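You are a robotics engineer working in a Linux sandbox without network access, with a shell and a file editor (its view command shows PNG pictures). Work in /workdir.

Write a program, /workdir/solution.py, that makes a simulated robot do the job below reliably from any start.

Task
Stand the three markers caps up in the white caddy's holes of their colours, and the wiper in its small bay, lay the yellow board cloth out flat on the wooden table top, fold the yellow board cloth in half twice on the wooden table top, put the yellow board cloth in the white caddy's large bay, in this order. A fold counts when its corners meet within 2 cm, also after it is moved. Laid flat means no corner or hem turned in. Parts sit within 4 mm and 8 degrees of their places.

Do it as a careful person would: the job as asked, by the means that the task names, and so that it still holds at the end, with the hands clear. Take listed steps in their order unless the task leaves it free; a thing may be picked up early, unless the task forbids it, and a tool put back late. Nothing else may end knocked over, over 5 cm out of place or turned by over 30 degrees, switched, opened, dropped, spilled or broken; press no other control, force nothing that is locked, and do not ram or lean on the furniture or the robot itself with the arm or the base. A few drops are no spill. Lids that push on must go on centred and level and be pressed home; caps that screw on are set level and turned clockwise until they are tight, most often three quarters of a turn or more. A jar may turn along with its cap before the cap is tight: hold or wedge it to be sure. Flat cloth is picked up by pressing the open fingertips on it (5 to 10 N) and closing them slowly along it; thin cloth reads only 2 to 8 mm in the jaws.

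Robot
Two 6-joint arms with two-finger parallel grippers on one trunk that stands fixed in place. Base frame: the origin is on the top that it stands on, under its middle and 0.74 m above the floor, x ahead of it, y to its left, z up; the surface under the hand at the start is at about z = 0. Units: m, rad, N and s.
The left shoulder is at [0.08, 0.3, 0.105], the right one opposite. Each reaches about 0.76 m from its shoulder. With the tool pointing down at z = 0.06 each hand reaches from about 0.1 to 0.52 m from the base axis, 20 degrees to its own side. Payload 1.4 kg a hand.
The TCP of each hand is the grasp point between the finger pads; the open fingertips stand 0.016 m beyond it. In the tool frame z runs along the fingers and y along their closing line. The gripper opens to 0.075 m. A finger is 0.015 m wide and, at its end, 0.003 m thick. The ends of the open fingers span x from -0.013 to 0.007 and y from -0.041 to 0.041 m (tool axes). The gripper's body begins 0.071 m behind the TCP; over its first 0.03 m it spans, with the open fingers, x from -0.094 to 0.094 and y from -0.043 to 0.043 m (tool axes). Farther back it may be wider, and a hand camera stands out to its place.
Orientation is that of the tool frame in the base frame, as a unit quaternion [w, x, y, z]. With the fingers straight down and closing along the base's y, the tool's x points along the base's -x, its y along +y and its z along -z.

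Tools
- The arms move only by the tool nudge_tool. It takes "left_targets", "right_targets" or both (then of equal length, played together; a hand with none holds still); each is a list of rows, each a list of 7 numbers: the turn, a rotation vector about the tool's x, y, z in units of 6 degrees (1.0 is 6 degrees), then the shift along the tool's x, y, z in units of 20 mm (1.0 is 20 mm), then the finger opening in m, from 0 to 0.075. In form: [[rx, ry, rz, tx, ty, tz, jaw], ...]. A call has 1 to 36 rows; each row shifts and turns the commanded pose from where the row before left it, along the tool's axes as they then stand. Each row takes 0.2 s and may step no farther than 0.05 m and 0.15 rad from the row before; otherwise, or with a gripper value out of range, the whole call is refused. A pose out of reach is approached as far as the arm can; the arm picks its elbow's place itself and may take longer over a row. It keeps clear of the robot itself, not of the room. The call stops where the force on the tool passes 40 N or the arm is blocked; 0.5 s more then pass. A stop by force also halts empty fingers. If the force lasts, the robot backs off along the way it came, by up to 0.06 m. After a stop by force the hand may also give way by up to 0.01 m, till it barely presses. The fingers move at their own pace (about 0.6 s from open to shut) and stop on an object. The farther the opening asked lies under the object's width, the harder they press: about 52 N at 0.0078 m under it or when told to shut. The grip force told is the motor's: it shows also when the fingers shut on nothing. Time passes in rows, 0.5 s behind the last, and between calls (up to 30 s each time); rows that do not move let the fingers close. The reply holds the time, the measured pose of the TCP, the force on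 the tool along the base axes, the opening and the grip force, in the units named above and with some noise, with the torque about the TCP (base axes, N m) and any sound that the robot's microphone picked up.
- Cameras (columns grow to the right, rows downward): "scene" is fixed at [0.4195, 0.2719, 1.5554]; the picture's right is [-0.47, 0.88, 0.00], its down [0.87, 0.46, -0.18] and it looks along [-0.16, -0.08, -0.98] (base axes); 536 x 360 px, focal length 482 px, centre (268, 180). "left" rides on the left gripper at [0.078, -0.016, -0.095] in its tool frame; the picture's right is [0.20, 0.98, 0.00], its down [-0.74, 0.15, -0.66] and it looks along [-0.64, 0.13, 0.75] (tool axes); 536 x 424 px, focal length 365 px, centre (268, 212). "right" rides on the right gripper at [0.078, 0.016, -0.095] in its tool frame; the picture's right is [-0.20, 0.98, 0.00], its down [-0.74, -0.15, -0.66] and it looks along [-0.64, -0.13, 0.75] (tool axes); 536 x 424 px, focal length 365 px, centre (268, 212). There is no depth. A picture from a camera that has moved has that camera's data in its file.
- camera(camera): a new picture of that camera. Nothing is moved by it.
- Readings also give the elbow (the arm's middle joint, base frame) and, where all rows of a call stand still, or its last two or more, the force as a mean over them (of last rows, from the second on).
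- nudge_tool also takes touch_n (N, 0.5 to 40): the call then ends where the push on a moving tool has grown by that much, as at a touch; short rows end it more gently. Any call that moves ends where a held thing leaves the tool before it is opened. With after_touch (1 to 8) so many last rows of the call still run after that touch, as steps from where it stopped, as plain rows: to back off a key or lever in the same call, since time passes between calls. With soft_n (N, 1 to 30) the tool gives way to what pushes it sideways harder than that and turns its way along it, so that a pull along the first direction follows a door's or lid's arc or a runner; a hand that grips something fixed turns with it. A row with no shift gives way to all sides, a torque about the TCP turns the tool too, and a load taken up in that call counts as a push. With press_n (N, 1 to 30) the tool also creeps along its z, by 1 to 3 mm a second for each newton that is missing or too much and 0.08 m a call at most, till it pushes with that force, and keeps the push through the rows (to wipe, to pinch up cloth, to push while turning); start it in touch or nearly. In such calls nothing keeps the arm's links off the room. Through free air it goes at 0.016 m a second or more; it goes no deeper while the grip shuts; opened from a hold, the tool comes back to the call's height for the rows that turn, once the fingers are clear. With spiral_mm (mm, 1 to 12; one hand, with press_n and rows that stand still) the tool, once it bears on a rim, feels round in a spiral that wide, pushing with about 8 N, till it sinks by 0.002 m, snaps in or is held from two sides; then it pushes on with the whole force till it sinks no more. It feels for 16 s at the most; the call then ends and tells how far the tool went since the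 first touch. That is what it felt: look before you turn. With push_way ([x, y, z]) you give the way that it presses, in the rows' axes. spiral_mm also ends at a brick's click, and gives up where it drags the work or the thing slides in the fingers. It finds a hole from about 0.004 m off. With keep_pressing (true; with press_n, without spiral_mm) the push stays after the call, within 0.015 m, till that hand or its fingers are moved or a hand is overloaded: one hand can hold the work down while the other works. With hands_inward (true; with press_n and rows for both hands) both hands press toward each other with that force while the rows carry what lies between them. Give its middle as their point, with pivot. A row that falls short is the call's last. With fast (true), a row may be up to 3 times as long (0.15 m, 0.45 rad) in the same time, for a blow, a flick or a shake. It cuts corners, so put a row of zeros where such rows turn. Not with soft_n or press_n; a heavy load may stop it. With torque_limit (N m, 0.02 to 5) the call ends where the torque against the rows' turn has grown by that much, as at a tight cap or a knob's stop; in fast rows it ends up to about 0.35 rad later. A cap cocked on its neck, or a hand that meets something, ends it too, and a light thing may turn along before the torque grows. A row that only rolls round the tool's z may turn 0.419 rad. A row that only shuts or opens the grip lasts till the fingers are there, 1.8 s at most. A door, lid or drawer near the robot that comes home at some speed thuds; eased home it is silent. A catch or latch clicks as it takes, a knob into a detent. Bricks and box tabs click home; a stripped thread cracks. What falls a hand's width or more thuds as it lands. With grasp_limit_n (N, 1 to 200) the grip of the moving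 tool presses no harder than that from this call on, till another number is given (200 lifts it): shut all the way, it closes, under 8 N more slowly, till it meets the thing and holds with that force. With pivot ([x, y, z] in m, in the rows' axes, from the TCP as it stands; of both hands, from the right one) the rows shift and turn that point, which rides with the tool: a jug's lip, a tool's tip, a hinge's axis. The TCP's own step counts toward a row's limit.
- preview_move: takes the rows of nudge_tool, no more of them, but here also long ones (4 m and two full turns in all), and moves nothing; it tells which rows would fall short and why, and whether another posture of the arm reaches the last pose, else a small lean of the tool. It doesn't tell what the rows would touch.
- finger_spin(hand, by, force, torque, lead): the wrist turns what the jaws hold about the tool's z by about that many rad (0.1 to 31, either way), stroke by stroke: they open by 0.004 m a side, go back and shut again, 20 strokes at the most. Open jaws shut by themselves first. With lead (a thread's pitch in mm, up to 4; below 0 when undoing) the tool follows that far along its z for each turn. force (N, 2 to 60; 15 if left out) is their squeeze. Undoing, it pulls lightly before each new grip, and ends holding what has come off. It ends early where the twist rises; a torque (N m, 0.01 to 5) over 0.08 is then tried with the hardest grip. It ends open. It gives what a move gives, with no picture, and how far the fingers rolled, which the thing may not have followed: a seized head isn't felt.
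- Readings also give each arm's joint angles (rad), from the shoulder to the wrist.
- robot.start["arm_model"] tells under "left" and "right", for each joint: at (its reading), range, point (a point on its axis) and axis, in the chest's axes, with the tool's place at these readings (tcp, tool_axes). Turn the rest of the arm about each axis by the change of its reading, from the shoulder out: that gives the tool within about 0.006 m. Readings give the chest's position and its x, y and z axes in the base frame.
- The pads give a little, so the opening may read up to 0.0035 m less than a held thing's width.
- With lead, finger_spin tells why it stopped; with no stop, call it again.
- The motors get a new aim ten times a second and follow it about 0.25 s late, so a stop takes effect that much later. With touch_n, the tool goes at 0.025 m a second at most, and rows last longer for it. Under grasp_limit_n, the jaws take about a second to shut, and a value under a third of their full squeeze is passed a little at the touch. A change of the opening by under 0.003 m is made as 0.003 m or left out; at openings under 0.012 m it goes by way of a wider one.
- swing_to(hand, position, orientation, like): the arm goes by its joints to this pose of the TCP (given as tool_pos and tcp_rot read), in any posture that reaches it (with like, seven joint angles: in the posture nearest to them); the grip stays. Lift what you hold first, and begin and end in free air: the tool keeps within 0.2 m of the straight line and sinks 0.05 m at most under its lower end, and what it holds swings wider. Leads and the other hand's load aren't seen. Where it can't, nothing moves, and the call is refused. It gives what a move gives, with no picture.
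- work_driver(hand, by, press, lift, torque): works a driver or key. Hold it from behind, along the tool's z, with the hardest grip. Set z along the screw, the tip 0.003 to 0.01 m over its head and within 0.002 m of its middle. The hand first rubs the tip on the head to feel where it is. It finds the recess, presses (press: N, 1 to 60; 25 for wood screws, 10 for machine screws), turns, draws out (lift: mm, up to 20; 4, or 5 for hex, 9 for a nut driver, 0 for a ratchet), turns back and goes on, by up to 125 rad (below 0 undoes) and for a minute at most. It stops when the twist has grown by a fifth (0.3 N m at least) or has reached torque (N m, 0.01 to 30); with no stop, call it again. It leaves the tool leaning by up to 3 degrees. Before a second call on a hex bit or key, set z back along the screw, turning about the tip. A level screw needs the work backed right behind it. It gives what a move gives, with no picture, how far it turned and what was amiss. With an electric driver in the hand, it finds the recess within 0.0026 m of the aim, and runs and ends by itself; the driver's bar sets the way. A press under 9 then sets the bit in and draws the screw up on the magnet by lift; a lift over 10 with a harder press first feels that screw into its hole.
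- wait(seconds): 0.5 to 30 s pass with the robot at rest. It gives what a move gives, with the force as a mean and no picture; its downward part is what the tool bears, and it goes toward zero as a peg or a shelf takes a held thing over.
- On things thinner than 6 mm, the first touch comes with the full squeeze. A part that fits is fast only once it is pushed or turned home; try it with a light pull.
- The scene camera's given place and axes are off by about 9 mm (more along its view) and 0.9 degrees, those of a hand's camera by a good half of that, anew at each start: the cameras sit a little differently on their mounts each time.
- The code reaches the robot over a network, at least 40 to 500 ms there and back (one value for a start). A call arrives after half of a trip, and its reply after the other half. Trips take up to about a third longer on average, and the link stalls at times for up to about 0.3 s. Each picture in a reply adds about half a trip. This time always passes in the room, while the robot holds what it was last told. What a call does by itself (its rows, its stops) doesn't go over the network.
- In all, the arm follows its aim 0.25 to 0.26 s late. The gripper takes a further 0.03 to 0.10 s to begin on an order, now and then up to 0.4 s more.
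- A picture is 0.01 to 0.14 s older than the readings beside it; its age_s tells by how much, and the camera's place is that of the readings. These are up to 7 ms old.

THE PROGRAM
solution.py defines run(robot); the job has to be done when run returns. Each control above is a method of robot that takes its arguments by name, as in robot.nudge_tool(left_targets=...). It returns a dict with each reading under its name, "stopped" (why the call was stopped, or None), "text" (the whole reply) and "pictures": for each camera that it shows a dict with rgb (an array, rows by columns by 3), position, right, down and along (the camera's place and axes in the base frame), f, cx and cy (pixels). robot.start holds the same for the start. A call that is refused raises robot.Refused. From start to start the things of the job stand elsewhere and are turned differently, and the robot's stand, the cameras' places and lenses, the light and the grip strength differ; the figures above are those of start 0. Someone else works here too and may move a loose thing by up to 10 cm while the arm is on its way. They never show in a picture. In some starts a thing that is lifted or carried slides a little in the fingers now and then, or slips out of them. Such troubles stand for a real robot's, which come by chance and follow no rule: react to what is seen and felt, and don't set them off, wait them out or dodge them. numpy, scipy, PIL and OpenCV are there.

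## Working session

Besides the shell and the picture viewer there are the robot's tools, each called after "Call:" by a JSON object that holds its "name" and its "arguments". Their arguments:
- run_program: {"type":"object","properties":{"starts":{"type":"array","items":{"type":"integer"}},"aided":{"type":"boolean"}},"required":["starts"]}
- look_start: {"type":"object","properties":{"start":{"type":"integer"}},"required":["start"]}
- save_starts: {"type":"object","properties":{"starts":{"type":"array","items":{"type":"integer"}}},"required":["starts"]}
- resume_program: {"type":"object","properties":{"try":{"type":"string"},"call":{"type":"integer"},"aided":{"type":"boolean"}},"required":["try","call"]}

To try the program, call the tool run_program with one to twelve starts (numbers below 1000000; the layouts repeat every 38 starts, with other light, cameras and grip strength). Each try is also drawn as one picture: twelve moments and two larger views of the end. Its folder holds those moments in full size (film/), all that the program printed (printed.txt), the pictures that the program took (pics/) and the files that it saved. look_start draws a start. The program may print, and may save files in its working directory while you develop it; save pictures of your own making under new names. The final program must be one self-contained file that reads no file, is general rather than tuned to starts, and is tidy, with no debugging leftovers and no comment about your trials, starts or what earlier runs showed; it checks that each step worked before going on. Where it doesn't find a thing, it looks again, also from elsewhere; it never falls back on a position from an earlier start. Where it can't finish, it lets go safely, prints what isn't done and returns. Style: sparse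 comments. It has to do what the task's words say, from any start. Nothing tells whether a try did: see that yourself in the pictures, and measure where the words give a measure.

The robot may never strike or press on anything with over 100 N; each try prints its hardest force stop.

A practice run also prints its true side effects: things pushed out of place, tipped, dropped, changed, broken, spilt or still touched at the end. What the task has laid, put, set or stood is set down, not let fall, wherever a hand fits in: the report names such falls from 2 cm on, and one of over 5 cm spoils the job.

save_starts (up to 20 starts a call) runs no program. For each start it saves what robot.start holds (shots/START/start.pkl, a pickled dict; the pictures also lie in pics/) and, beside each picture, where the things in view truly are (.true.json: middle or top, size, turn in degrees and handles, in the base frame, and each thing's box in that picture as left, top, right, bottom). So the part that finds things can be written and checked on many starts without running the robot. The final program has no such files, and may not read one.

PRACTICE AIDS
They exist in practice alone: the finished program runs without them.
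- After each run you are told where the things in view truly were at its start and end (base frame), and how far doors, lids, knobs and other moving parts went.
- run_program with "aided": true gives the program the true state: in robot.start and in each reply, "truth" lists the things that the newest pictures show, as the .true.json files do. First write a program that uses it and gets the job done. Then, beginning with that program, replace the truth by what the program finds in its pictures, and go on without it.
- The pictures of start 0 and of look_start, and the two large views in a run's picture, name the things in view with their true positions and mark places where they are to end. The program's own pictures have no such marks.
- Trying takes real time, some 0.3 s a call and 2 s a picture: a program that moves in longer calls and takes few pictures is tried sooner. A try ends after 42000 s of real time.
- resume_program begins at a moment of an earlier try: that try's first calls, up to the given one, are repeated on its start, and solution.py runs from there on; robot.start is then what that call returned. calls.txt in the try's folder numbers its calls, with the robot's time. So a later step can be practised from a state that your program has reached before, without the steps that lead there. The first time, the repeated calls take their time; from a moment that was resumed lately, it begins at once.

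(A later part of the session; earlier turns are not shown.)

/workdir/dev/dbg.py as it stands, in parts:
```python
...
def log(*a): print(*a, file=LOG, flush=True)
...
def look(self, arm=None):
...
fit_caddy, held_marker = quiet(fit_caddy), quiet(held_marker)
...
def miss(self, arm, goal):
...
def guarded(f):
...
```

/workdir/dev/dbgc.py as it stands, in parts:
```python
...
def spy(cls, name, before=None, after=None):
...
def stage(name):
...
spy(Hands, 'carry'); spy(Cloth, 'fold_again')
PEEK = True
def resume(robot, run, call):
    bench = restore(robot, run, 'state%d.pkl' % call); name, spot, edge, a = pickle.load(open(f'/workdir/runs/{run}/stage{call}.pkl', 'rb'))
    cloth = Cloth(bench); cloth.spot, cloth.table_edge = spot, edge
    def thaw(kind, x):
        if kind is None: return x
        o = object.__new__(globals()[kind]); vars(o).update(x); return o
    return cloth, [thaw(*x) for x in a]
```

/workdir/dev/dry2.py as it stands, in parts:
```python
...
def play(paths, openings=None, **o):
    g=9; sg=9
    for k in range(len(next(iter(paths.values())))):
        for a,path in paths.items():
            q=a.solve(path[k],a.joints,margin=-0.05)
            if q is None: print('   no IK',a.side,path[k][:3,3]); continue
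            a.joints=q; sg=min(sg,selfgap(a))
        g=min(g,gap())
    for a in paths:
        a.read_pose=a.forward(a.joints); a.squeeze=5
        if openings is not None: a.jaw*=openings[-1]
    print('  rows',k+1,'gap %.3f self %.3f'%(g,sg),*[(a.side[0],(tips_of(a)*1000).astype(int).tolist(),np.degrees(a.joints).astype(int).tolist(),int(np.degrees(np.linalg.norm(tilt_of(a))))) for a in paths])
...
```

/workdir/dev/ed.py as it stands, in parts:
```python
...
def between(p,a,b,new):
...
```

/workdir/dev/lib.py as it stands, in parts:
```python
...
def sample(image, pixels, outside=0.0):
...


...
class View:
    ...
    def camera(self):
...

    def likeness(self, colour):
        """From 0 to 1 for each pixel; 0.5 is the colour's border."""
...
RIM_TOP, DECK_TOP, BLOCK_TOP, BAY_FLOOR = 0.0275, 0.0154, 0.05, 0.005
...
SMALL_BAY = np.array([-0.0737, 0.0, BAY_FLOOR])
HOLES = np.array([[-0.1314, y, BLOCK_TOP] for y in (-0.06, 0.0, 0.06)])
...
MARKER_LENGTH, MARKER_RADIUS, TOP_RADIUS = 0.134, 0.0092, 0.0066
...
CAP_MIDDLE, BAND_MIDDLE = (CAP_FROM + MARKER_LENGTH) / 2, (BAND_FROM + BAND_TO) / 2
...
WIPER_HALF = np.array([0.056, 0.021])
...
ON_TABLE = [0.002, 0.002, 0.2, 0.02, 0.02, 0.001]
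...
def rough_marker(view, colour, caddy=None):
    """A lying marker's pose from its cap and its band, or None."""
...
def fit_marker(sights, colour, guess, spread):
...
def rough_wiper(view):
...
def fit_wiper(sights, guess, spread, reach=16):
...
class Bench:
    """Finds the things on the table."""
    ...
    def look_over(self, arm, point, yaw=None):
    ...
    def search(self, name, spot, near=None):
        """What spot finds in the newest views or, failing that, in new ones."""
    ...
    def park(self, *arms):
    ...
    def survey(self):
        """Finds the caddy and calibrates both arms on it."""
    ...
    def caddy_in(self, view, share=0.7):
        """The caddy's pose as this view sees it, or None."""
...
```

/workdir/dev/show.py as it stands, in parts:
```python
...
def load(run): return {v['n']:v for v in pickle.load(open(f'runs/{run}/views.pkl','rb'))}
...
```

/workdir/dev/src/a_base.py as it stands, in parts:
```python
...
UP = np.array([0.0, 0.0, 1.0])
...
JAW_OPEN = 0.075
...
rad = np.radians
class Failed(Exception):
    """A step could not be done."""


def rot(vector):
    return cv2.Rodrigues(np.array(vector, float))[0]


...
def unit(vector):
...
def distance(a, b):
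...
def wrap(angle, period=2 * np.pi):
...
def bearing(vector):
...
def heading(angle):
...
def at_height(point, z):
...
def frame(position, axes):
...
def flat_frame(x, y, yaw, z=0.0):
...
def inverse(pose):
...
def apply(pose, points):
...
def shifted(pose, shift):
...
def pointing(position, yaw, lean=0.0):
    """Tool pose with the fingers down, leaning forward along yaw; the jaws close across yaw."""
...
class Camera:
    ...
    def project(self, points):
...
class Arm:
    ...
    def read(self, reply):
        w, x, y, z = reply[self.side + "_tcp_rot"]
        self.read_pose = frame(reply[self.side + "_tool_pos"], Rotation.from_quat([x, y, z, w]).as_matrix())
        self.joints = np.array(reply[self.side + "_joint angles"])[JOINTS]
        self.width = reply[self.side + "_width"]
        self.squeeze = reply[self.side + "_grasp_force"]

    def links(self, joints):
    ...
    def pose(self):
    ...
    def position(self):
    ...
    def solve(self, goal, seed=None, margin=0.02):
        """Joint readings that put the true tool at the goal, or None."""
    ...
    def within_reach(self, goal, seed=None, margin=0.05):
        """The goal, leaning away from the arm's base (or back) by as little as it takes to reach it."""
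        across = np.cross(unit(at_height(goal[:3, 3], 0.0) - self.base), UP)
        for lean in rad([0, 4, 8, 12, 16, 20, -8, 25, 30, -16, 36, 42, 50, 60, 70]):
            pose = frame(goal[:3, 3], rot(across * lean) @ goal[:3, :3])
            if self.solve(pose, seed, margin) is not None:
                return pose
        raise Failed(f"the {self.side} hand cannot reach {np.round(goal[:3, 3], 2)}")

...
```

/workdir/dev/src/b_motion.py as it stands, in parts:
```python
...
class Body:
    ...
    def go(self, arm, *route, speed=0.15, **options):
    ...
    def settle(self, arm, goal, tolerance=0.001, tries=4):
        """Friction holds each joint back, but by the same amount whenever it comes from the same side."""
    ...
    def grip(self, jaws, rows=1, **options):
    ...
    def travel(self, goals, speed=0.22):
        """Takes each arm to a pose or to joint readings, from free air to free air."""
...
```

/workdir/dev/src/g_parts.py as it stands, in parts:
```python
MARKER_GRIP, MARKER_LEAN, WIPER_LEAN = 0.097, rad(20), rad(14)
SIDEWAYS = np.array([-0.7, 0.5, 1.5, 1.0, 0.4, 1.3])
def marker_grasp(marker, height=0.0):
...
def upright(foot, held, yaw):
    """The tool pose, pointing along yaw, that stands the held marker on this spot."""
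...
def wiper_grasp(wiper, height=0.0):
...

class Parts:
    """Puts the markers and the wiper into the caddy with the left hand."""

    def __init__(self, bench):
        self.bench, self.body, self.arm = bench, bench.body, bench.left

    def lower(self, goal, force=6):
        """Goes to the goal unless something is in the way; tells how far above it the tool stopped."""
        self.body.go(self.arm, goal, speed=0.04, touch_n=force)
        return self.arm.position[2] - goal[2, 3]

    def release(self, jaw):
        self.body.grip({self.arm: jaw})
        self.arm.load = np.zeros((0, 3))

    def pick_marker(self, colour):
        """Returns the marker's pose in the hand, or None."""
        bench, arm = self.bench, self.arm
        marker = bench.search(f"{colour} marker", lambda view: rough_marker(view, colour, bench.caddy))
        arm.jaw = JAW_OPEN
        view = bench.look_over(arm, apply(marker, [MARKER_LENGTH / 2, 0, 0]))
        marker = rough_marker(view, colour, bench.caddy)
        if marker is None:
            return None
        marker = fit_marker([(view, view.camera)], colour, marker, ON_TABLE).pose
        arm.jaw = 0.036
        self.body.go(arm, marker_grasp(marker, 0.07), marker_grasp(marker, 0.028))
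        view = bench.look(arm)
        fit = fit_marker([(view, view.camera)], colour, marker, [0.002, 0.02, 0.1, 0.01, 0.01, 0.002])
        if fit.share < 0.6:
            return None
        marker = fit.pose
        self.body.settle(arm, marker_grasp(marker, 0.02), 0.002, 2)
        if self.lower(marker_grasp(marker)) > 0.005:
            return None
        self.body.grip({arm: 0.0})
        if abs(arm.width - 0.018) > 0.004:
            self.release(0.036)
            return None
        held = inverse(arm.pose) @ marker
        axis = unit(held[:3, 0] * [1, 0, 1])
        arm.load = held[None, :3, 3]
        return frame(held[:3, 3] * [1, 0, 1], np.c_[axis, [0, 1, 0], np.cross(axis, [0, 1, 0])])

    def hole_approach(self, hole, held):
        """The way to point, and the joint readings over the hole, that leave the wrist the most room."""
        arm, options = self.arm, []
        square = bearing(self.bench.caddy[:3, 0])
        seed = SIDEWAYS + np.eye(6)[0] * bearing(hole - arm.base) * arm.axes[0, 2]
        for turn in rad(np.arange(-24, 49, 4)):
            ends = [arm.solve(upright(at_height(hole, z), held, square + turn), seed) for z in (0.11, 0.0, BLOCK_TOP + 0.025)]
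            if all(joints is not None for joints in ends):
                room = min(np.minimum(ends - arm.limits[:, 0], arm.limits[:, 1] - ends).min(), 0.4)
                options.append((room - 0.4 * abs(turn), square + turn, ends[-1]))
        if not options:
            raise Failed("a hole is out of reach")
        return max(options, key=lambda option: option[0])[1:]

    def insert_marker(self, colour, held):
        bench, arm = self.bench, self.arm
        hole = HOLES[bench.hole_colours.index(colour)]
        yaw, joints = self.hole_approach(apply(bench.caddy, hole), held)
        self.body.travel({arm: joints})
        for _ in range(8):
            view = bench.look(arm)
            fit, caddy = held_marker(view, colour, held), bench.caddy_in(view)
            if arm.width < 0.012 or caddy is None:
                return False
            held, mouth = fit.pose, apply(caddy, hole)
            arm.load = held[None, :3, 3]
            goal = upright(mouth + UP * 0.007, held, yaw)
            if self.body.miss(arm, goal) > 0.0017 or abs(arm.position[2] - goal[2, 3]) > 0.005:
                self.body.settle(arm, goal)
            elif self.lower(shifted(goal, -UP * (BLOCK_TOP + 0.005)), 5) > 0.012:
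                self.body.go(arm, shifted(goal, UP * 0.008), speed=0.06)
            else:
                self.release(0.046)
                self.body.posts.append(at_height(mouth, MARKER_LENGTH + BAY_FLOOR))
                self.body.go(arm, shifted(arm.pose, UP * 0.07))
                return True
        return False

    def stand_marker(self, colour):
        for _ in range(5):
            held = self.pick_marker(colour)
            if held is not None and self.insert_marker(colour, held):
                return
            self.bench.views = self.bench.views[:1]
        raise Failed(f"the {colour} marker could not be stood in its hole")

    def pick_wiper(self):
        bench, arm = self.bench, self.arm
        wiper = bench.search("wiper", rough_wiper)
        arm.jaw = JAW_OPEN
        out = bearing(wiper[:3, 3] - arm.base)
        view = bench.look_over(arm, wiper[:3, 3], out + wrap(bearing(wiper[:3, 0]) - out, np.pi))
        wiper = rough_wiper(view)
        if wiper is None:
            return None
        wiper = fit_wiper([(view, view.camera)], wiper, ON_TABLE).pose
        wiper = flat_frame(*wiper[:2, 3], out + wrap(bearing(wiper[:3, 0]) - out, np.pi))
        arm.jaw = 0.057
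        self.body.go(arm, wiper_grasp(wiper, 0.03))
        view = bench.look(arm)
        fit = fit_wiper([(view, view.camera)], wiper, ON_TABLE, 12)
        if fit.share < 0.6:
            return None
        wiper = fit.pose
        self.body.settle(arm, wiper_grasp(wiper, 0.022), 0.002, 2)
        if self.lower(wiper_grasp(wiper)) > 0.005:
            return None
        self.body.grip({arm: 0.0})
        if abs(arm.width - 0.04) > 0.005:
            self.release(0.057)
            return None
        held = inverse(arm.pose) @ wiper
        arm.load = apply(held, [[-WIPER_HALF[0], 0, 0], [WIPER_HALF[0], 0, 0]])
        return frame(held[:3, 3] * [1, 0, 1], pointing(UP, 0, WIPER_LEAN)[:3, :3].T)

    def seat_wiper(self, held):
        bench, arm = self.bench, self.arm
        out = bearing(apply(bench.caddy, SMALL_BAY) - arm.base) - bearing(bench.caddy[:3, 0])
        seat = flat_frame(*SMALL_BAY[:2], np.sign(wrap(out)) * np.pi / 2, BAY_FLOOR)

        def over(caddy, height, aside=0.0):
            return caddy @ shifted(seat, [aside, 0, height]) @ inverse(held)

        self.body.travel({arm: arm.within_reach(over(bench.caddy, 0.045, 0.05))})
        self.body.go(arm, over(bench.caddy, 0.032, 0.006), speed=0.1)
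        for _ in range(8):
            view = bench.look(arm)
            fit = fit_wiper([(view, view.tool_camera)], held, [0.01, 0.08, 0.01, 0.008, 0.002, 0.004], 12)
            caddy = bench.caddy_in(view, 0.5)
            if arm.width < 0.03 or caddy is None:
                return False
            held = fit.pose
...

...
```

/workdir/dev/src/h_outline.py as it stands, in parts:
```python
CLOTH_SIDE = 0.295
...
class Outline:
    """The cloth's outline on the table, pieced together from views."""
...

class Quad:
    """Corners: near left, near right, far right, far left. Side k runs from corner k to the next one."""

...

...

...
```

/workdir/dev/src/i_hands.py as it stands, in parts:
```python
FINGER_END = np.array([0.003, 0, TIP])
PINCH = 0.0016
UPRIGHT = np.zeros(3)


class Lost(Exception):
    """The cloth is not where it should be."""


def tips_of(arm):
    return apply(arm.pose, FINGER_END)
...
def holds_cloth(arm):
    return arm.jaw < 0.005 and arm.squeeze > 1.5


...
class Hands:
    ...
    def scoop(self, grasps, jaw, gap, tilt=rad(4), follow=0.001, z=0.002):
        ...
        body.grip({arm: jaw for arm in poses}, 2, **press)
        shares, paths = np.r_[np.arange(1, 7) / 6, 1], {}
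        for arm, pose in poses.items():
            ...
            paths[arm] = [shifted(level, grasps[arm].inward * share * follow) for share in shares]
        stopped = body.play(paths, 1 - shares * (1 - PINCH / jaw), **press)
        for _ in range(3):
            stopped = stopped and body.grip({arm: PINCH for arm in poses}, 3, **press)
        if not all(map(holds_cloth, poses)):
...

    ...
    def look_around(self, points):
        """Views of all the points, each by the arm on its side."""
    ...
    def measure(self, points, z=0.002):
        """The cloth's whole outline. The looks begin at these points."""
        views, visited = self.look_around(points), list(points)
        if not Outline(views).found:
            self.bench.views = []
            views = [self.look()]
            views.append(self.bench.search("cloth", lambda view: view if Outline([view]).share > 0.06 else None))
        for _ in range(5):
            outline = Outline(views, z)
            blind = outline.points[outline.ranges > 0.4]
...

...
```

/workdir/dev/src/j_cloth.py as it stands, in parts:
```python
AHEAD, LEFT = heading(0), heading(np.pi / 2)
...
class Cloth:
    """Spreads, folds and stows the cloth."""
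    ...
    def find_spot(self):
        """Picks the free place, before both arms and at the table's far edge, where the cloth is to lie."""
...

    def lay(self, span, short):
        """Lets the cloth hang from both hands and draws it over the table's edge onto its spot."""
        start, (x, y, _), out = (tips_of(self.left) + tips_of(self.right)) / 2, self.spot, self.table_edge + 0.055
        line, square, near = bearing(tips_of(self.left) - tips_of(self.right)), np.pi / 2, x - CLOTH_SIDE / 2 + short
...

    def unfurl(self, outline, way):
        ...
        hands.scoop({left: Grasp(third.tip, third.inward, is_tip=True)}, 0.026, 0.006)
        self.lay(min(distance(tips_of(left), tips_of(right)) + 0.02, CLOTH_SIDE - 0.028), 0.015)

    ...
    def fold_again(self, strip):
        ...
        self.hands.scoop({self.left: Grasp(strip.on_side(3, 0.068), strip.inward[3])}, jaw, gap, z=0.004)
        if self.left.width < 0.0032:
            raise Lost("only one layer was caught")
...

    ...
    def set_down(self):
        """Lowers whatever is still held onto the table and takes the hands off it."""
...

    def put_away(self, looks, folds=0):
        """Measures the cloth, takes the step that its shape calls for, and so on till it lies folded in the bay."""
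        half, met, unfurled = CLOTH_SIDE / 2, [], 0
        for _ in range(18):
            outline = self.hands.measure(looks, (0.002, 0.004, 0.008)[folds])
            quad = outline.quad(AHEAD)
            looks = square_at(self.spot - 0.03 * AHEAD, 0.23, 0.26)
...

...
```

```bash
cd /workdir; cp dev/src/g_parts.py dev/old/g_parts_v1.py; python3 - <<'E'
import sys; sys.path.insert(0,'dev'); from ed import *
import re
sub('src/a_base.py','''    """A step could not be done."""
''','''    """A step could not be done."""


class Setback(Failed):
    """Something went amiss that another try may mend."""
''')
sub('src/i_hands.py','''class Lost(Exception):
    """The cloth is not where it should be."""


''','')
for f in ('src/i_hands.py','src/j_cloth.py','dbgc.py'):
    s=open('dev/'+f).read(); open('dev/'+f,'w').write(re.sub(r'\bLost\b','Setback',s))
for f in ('src/a_base.py','src/b_motion.py'):
    s=open('dev/'+f).read(); open('dev/'+f,'w').write(s.replace('raise Failed','raise Setback'))
sub('src/i_hands.py','PINCH = 0.0016\n','')
sub('src/i_hands.py','return arm.jaw < 0.005 and arm.squeeze > 1.5','return arm.jaw == 0 and arm.width > 0.0006')
sub('src/i_hands.py','np.r_[np.arange(1, 7) / 6, 1], {}','np.arange(1, 7) / 6, {}')
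sub('src/i_hands.py','1 - shares * (1 - PINCH / jaw)','1 - shares')
sub('src/i_hands.py','{arm: PINCH for arm in poses}, 3,','{arm: 0.0 for arm in poses}, 2,')
sub('src/a_base.py','''        self.squeeze = reply[self.side + "_grasp_force"]
''','')
between('src/i_hands.py','        views, visited = self.look_around','        for _ in range(5):','''        views, visited = self.look_around(points), list(points)
        if not views or not Outline(views).found:
            self.look()
            self.bench.views = self.bench.views[:1]
            visited.append(self.bench.search("cloth", cloth_middle))
            views += self.look_around(visited[-1:])
''')
sub('src/h_outline.py','''class Quad:''','''def cloth_middle(view):
    outline = Outline([view])
    return outline.points.mean(0) if outline.share > 0.06 else None


class Quad:''')
sub('src/j_cloth.py','def lay(self, span, short):','def lay(self, span, short, aside=0.0):')
sub('src/j_cloth.py','(x, y, _), out = (tips_of(self.left) + tips_of(self.right)) / 2, self.spot,','(x, y, _), out = (tips_of(self.left) + tips_of(self.right)) / 2, self.spot + aside * LEFT,')
sub('src/j_cloth.py','CLOTH_SIDE - 0.028), 0.015)','CLOTH_SIDE - 0.028), 0.015, 0.025)')
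sub('src/j_cloth.py','self.left.width < 0.0032','self.left.width < 0.0024')

between('src/g_parts.py','class Parts:',None,'''class Parts:
    """Puts the markers and the wiper into the caddy with the left hand."""

    def __init__(self, bench):
        self.bench, self.body, self.arm = bench, bench.body, bench.left
        self.taken_at = None

    def lower(self, goal, force=6):
        """Goes to the goal unless something is in the way; tells how far above it the tool stopped."""
        self.body.go(self.arm, goal, speed=0.04, touch_n=force)
        return self.arm.position[2] - goal[2, 3]

    def take(self, grasp, width):
        self.body.settle(self.arm, shifted(grasp, 0.02 * UP), 0.002, 2)
        if self.lower(grasp) > 0.005:
            raise Setback("something is in the way")
        self.body.grip({self.arm: 0.0})
        self.taken_at = self.arm.pose
        if abs(self.arm.width - width) > 0.0045:
            raise Setback("the grip missed")

    def release(self, jaw):
        self.body.grip({self.arm: min(jaw, JAW_OPEN)})
        self.arm.load, self.taken_at = np.zeros((0, 3)), None

    def put_back(self):
        """Sets whatever is still held down where it came from."""
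        arm = self.arm
        if self.taken_at is not None and arm.width > 0.008:
            with suppress(Setback):
                if distance(arm.position, self.taken_at[:3, 3]) > 0.02:
                    self.body.travel({arm: shifted(self.taken_at, 0.05 * UP)})
                    self.lower(self.taken_at)
        self.release(max(arm.width + 0.018, 0.036))

    def repeat(self, name, move, is_done):
        for _ in range(6):
            try:
                move()
                if is_done():
                    return
            except Setback:
                self.put_back()
            self.bench.views = []
            self.bench.look()
        raise Failed(f"the {name} could not be put in its place")

    def pick_marker(self, colour):
        """Returns the marker's pose in the hand."""
        bench, arm = self.bench, self.arm
        marker = bench.search(f"{colour} marker", lambda view: rough_marker(view, colour, bench.caddy))
        arm.jaw = JAW_OPEN
        view = bench.look_over(arm, apply(marker, [MARKER_LENGTH / 2, 0, 0]))
        marker = rough_marker(view, colour, bench.caddy)
        if marker is None:
            raise Setback("the marker has moved")
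        marker = fit_marker([(view, view.camera)], colour, marker, ON_TABLE).pose
        arm.jaw = 0.036
        self.body.go(arm, marker_grasp(marker, 0.07), marker_grasp(marker, 0.028))
        view = bench.look(arm)
        fit = fit_marker([(view, view.camera)], colour, marker, [0.002, 0.02, 0.1, 0.01, 0.01, 0.002])
        if fit.share < 0.6:
            raise Setback("the marker has moved")
        self.take(marker_grasp(fit.pose), 2 * MARKER_RADIUS)
        held = inverse(arm.pose) @ fit.pose
        axis = unit(held[:3, 0] * [1, 0, 1])
        arm.load = held[None, :3, 3]
        return frame(held[:3, 3] * [1, 0, 1], np.c_[axis, [0, 1, 0], np.cross(axis, [0, 1, 0])])

    def hole_approach(self, hole, held):
        """The way to point, and the joint readings over the hole, that leave the wrist the most room."""
        arm, options = self.arm, []
        square = bearing(self.bench.caddy[:3, 0])
        seed = SIDEWAYS + np.eye(6)[0] * bearing(hole - arm.base) * arm.axes[0, 2]
        for turn in rad(np.arange(-24, 49, 4)):
            ends = [arm.solve(upright(at_height(hole, z), held, square + turn), seed) for z in (0.11, 0.0, BLOCK_TOP + 0.025)]
            if all(joints is not None for joints in ends):
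                room = min(np.minimum(ends - arm.limits[:, 0], arm.limits[:, 1] - ends).min(), 0.4)
                options.append((room - 0.4 * abs(turn), square + turn, ends[-1]))
        if not options:
            raise Setback("a hole is out of reach")
        return max(options, key=lambda option: option[0])[1:]

    def insert_marker(self, colour, held):
        bench, arm = self.bench, self.arm
        hole = HOLES[bench.hole_colours.index(colour)]
        yaw, joints = self.hole_approach(apply(bench.caddy, hole), held)
        self.body.travel({arm: joints})
        for _ in range(8):
            view = bench.look(arm)
            fit, caddy = held_marker(view, colour, held), bench.caddy_in(view)
            if arm.width < 0.012 or caddy is None:
                break
            held, mouth = fit.pose, apply(caddy, hole)
            arm.load = held[None, :3, 3]
            goal = upright(mouth + UP * 0.007, held, yaw)
            if self.body.miss(arm, goal) > 0.0017 or abs(arm.position[2] - goal[2, 3]) > 0.005:
                self.body.settle(arm, goal)
            elif self.lower(shifted(goal, -UP * (BLOCK_TOP + 0.005)), 5) > 0.012:
                self.body.go(arm, shifted(goal, UP * 0.008), speed=0.06)
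            else:
                self.release(0.046)
                self.body.posts.append(at_height(mouth, MARKER_LENGTH + BAY_FLOOR))
                self.body.go(arm, shifted(arm.pose, UP * 0.07))
                return
        raise Setback("the marker did not go in")

    def caddy_views(self, point):
        """Views of a point of the caddy: from where the hand is, then from two places before it."""
        yield self.bench.look(self.arm)
        self.arm.jaw = JAW_OPEN
        for turn in (0.0, -0.5):
            way = bearing(apply(self.bench.caddy, point) - self.arm.base) + turn
            yield self.bench.look_over(self.arm, apply(self.bench.caddy, point) - 0.13 * heading(way), way)

    def marker_stands(self, colour):
        foot = at_height(HOLES[self.bench.hole_colours.index(colour)], BAY_FLOOR)
        for view in self.caddy_views(foot):
            guess = self.bench.caddy @ frame(foot, rot([0, -np.pi / 2, 0]))
            fit = fit_marker([(view, view.camera)], colour, guess, [1e-4, 0.05, 0.05, 0.003, 0.005, 0.005])
            if fit.count >= 20 and sample(view.likeness(colour), view.camera.project(apply(fit.pose, [[CAP_MIDDLE, 0, 0]]))) > 0.5:
                return True
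        return False

    def stand_marker(self, colour):
        self.repeat(f"{colour} marker", lambda: self.insert_marker(colour, self.pick_marker(colour)), lambda: self.marker_stands(colour))

    def pick_wiper(self):
        """Returns the wiper's pose in the hand."""
        bench, arm = self.bench, self.arm
        wiper = bench.search("wiper", rough_wiper)
        arm.jaw = JAW_OPEN
        out = bearing(wiper[:3, 3] - arm.base)
        view = bench.look_over(arm, wiper[:3, 3], out + wrap(bearing(wiper[:3, 0]) - out, np.pi))
        wiper = rough_wiper(view)
        if wiper is None:
            raise Setback("the wiper has moved")
        wiper = fit_wiper([(view, view.camera)], wiper, ON_TABLE).pose
        wiper = flat_frame(*wiper[:2, 3], out + wrap(bearing(wiper[:3, 0]) - out, np.pi))
        arm.jaw = 0.057
        self.body.go(arm, wiper_grasp(wiper, 0.03))
        view = bench.look(arm)
        fit = fit_wiper([(view, view.camera)], wiper, ON_TABLE, 12)
        if fit.share < 0.6:
            raise Setback("the wiper has moved")
        self.take(wiper_grasp(fit.pose), 2 * WIPER_HALF[1] - 0.002)
        held = inverse(arm.pose) @ fit.pose
        arm.load = apply(held, [[-WIPER_HALF[0], 0, 0], [WIPER_HALF[0], 0, 0]])
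        return frame(held[:3, 3] * [1, 0, 1], pointing(UP, 0, WIPER_LEAN)[:3, :3].T)

    def seat_wiper(self, held):
        bench, arm = self.bench, self.arm
        out = bearing(apply(bench.caddy, SMALL_BAY) - arm.base) - bearing(bench.caddy[:3, 0])
        seat = flat_frame(*SMALL_BAY[:2], np.sign(wrap(out)) * np.pi / 2, BAY_FLOOR)

        def over(caddy, height, aside=0.0):
            return caddy @ shifted(seat, [aside, 0, height]) @ inverse(held)

        self.body.travel({arm: arm.within_reach(over(bench.caddy, 0.045, 0.05))})
        self.body.go(arm, over(bench.caddy, 0.032, 0.006), speed=0.1)
        for attempt in range(10):
            view = bench.look(arm)
            fit = fit_wiper([(view, view.tool_camera)], held, [0.01, 0.08, 0.01, 0.008, 0.002, 0.004], 12)
            caddy = bench.caddy_in(view, 0.5)
            if arm.width < 0.03 or caddy is None:
                break
            held = fit.pose
            goal = over(caddy, 0.017)
            if self.body.miss(arm, goal) > (0.0016, 0.0026)[attempt % 3 == 2] or abs(arm.position[2] - goal[2, 3]) > 0.005:
                self.body.settle(arm, goal, 0.0013, 2)
            elif self.lower(over(caddy, -0.003)) > 0.008:
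                self.body.go(arm, shifted(goal, UP * 0.008), speed=0.06)
            else:
                self.release(arm.width + 0.009)
                self.body.go(arm, shifted(arm.pose, UP * 0.03), arm.within_reach(shifted(arm.pose, UP * 0.04 + 0.05 * caddy[:3, 0])))
                return
        raise Setback("the wiper did not go in")

    def wiper_sits(self):
        for view in self.caddy_views(SMALL_BAY):
            caddy = self.bench.caddy_in(view, 0.45)
            if caddy is not None:
                seat = caddy @ flat_frame(*SMALL_BAY[:2], np.pi / 2, BAY_FLOOR)
                fit = fit_wiper([(view, view.camera)], seat, [0.05, 0.05, 0.05, 0.004, 0.004, 0.004], 10)
                if fit.count >= 20 and distance(fit.pose[:3, 3], seat[:3, 3]) < 0.007:
                    return True
        return False

    def stow_wiper(self):
        self.repeat("wiper", lambda: self.seat_wiper(self.pick_wiper()), self.wiper_sits)
''')
sub('src/j_cloth.py','def put_away(self, looks, folds=0):','def put_away(self, looks=(), folds=0):')
sub('src/j_cloth.py','''        half, met, unfurled = CLOTH_SIDE / 2, [], 0
''','''        half, met, unfurled = CLOTH_SIDE / 2, [], 0
        if self.spot is None:
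            self.find_spot()
''')
sub('dbgc.py',"except (Setback, Failed) as e","except Failed as e")
sub('dbgc.py',"PEEK = True\n","""PEEK = True
for _n in ('pick_marker', 'insert_marker', 'pick_wiper', 'seat_wiper', 'put_back'): spy(Parts, _n, stage(_n))
for _n in ('marker_stands', 'wiper_sits'): spy(Parts, _n, None, lambda s, r, *a: log('  check', r))
spy(Bench, 'survey'); spy(Bench, 'search'); spy(Cloth, 'put_away', stage('put_away'))
_init = Bench.__init__
def bench_init(self, robot):
    _init(self, robot)
    if robot.start['clock'] < 0.01: pickle.dump(robot.start, open('start.pkl', 'wb'))
Bench.__init__ = bench_init
""")
E
cat > dev/src/k_main.py <<'E'


def run(robot):
    bench = Bench(robot)
    parts, cloth = Parts(bench), Cloth(bench)
    steps = {"standing the markers in their holes": lambda: [parts.stand_marker(colour) for colour in bench.hole_colours[::-1]],
             "putting the wiper in its bay": parts.stow_wiper,
             "spreading, folding and stowing the cloth": cloth.put_away}
    try:
        bench.survey()
        for name in list(steps):
            steps[name]()
            del steps[name]
    except (Failed, robot.Refused) as error:
        print(f"Stopped: {error}. Not done: {'; '.join(steps)}.")
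        with suppress(Failed, robot.Refused):
            parts.put_back()
            cloth.set_down()
    with suppress(Failed, robot.Refused):
        bench.park(bench.left, bench.right)
E
cat > dev/exp_all.py <<'E'
run = guarded(run)
E
cat dev/exp_parts.py; dev/build.sh dbg.py dbgc.py exp_all.py; sed -i 's/a.squeeze=5/a.width=.002/' dev/dry2.py; python3 - <<'E'
import json,glob,numpy as np
for s in range(0,38):
    t=json.load(open(sorted(glob.glob(f'shots/{s}/pics/*scene*.true.json'))[0])); t=t if isinstance(t,list) else t['things']
    print(s,*[(x['name'][0],*(np.array(x['centre'] if 'centre' in x else x['middle'])[:2]*100).round().astype(int).tolist(),int(x.get('turn_deg',x.get('yaw_deg',0)))) for x in t if 'marker' in x['name'] or 'wiper' in x['name']]) if s<38 else 0
E
```

```text
@guarded
def run(robot):
    pickle.dump(robot.start, open('start.pkl', 'wb'))
    bench = Bench(robot); bench.survey(); save_state(bench, 'state0.pkl')
    parts = Parts(bench)
    for colour in bench.hole_colours[::-1]:
        log('==', colour); parts.stand_marker(colour)
    log('== wiper'); parts.stow_wiper()
    bench.look_over(bench.left, [0.3, 0.3, 0]); save_state(bench)
    print('done', COUNT, bench.body.reply['clock'])
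0 ('g', 37, 36, 0) ('b', 40, 43, 0) ('o', 38, 50, 0)
1 ('r', 38, 39, 0) ('g', 39, 32, 0) ('b', 41, 45, 0) ('o', 36, 52, 0)
2 ('r', 37, 25, 0) ('g', 33, 35, 0) ('b', 38, 42, 0) ('o', 35, 49, 0)
3 ('r', 31, 29, 0) ('g', 40, 38, 0) ('b', 39, 46, 0) ('o', 41, 53, 0)
4 ('r', 39, 39, 0) ('g', 33, 24, 0) ('b', 36, 34, 0) ('o', 38, 53, 0)
5 ('r', 36, 27, 0) ('g', 32, 34, 0) ('b', 41, 42, 0) ('o', 40, 51, 0)
6 ('r', 38, 38, 0) ('g', 34, 25, 0) ('b', 37, 32, 0) ('o', 34, 51, 0)
7 ('r', 40, 39, 0) ('g', 31, 24, 0) ('b', 39, 43, 0) ('o', 32, 51, 0)
8 ('r', 40, 38, 0) ('g', 26, 27, 0) ('b', 40, 42, 0) ('o', 37, 51, 0)
9 ('r', 41, 28, 0) ('g', 37, 36, 0) ('b', 27, 32, 0) ('o', 40, 50, 0)
10 ('r', 38, 38, 0) ('g', 30, 22, 0) ('b', 38, 46, 0) ('o', 34, 52, 0)
11 ('r', 40, 26, 0) ('g', 40, 38, 0) ('b', 38, 43, 0) ('o', 33, 50, 0)
12 ('r', 39, 39, 0) ('g', 31, 22, 0) ('b', 38, 43, 0) ('o', 39, 50, 0)
13 ('r', 32, 28, 0) ('g', 38, 36, 0) ('b', 38, 41, 0) ('o', 42, 50, 0)
14 ('r', 29, 25, 0) ('g', 29, 31, 0) ('b', 40, 40, 0) ('o', 39, 50, 0)
15 ('r', 38, 38, 0) ('g', 40, 27, 0) ('b', 40, 43, 0) ('o', 35, 50, 0)
16 ('r', 34, 26, 0) ('g', 39, 32, 0) ('b', 40, 40, 0) ('o', 31, 51, 0)
17 ('r', 37, 29, 0) ('g', 42, 36, 0) ('b', 38, 43, 0) ('o', 36, 52, 0)
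18 ('r', 38, 38, 0) ('g', 32, 27, 0) ('b', 40, 43, 0) ('o', 42, 50, 0)
19 ('r', 30, 27, 0) ('g', 31, 34, 0) ('b', 39, 41, 0) ('o', 36, 51, 0)
20 ('r', 38, 38, 0) ('g', 38, 26, 0) ('b', 41, 45, 0) ('o', 36, 51, 0)
21 ('r', 40, 38, 0) ('g', 36, 25, 0) ('b', 30, 32, 0) ('o', 37, 52, 0)
22 ('r', 36, 38, 0) ('g', 26, 30, 0) ('b', 39, 44, 0) ('o', 35, 52, 0)
23 ('r', 38, 38, 0) ('g', 27, 31, 0) ('b', 40, 44, 0) ('o', 41, 51, 0)
24 ('r', 33, 25, 0) ('g', 41, 30, 0) ('b', 40, 40, 0) ('o', 39, 49, 0)
25 ('r', 39, 39, 0) ('g', 39, 22, 0) ('b', 27, 31, 0) ('o', 36, 52, 0)
26 ('r', 41, 27, 0) ('g', 35, 36, 0) ('b', 41, 42, 0) ('o', 37, 50, 0)
27 ('r', 39, 38, 0) ('g', 34, 25, 0) ('b', 38, 42, 0) ('o', 34, 50, 0)
28 ('r', 39, 39, 0) ('g', 29, 29, 0) ('b', 38, 44, 0) ('o', 42, 51, 0)
29 ('r', 40, 38, 0) ('g', 29, 24, 0) ('b', 38, 43, 0) ('o', 42, 50, 0)
30 ('r', 40, 38, 0) ('g', 37, 26, 0) ('b', 40, 44, 0) ('o', 42, 50, 0)
31 ('r', 38, 38, 0) ('g', 27, 31, 0) ('b', 38, 43, 0) ('o', 39, 50, 0)
32 ('r', 40, 38, 0) ('g', 38, 30, 0) ('b', 39, 45, 0) ('o', 33, 52, 0)
33 ('r', 41, 38, 0) ('g', 28, 28, 0) ('b', 38, 43, 0) ('o', 41, 50, 0)
34 ('r', 36, 28, 0) ('g', 38, 37, 0) ('b', 41, 44, 0) ('o', 39, 52, 0)
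35 ('r', 38, 39, 0) ('g', 29, 28, 0) ('b', 28, 34, 0) ('o', 34, 50, 0)
36 ('r', 38, 39, 0) ('g', 36, 27, 0) ('b', 38, 44, 0) ('o', 39, 51, 0)
37 ('r', 41, 39, 0) ('g', 34, 31, 0) ('b', 38, 43, 0) ('o', 35, 50, 0)
```

```bash
cd /workdir; ls; ls dev dev/src; wc -l dev/src/*.py solution.py
```

```text
__pycache__
dev
pics
runs
shots
solution.py
start0
view
dev:
build.sh
cal3.pkl
caldata.pkl
dbg.py
dbgc.py
dry.py
dry2.py
dryrun.sh
ed.py
edge.py
exp_all.py
exp_c1.py
exp_c10.py
exp_c11.py
exp_c12.py
exp_c2.py
exp_c3.py
exp_c4.py
exp_c5.py
exp_c6.py
exp_c7.py
exp_c8.py
exp_c9.py
exp_c9_carry.py
exp_cal.py
exp_d1.py
exp_d2.py
exp_grasp.py
exp_p.py
exp_parts.py
exp_r.py
exp_w.py
geo1.py
geo2.py
geo3.py
kin.py
last.sh
lastn.sh
lg.sh
lib.py
mont.py
multi.py
old
ov.py
poses.pkl
poses2.pkl
queue.txt
sc.py
sheet.py
show.py
src
t1.py
t10.py
t11.py
t12.py
t13.py
t2.py
t3.py
t4.py
t5.py
t6.py
t7.py
t8.py
t9.py

dev/src:
a_base.py
b_motion.py
c_vision.py
d_things.py
e_calibration.py
f_bench.py
g_parts.py
h_outline.py
i_hands.py
j_cloth.py
k_main.py
   214 dev/src/a_base.py
   129 dev/src/b_motion.py
   223 dev/src/c_vision.py
   218 dev/src/d_things.py
    64 dev/src/e_calibration.py
   103 dev/src/f_bench.py
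   212 dev/src/g_parts.py
   103 dev/src/h_outline.py
   216 dev/src/i_hands.py
   183 dev/src/j_cloth.py
    20 dev/src/k_main.py
  1820 solution.py
  3505 total
```

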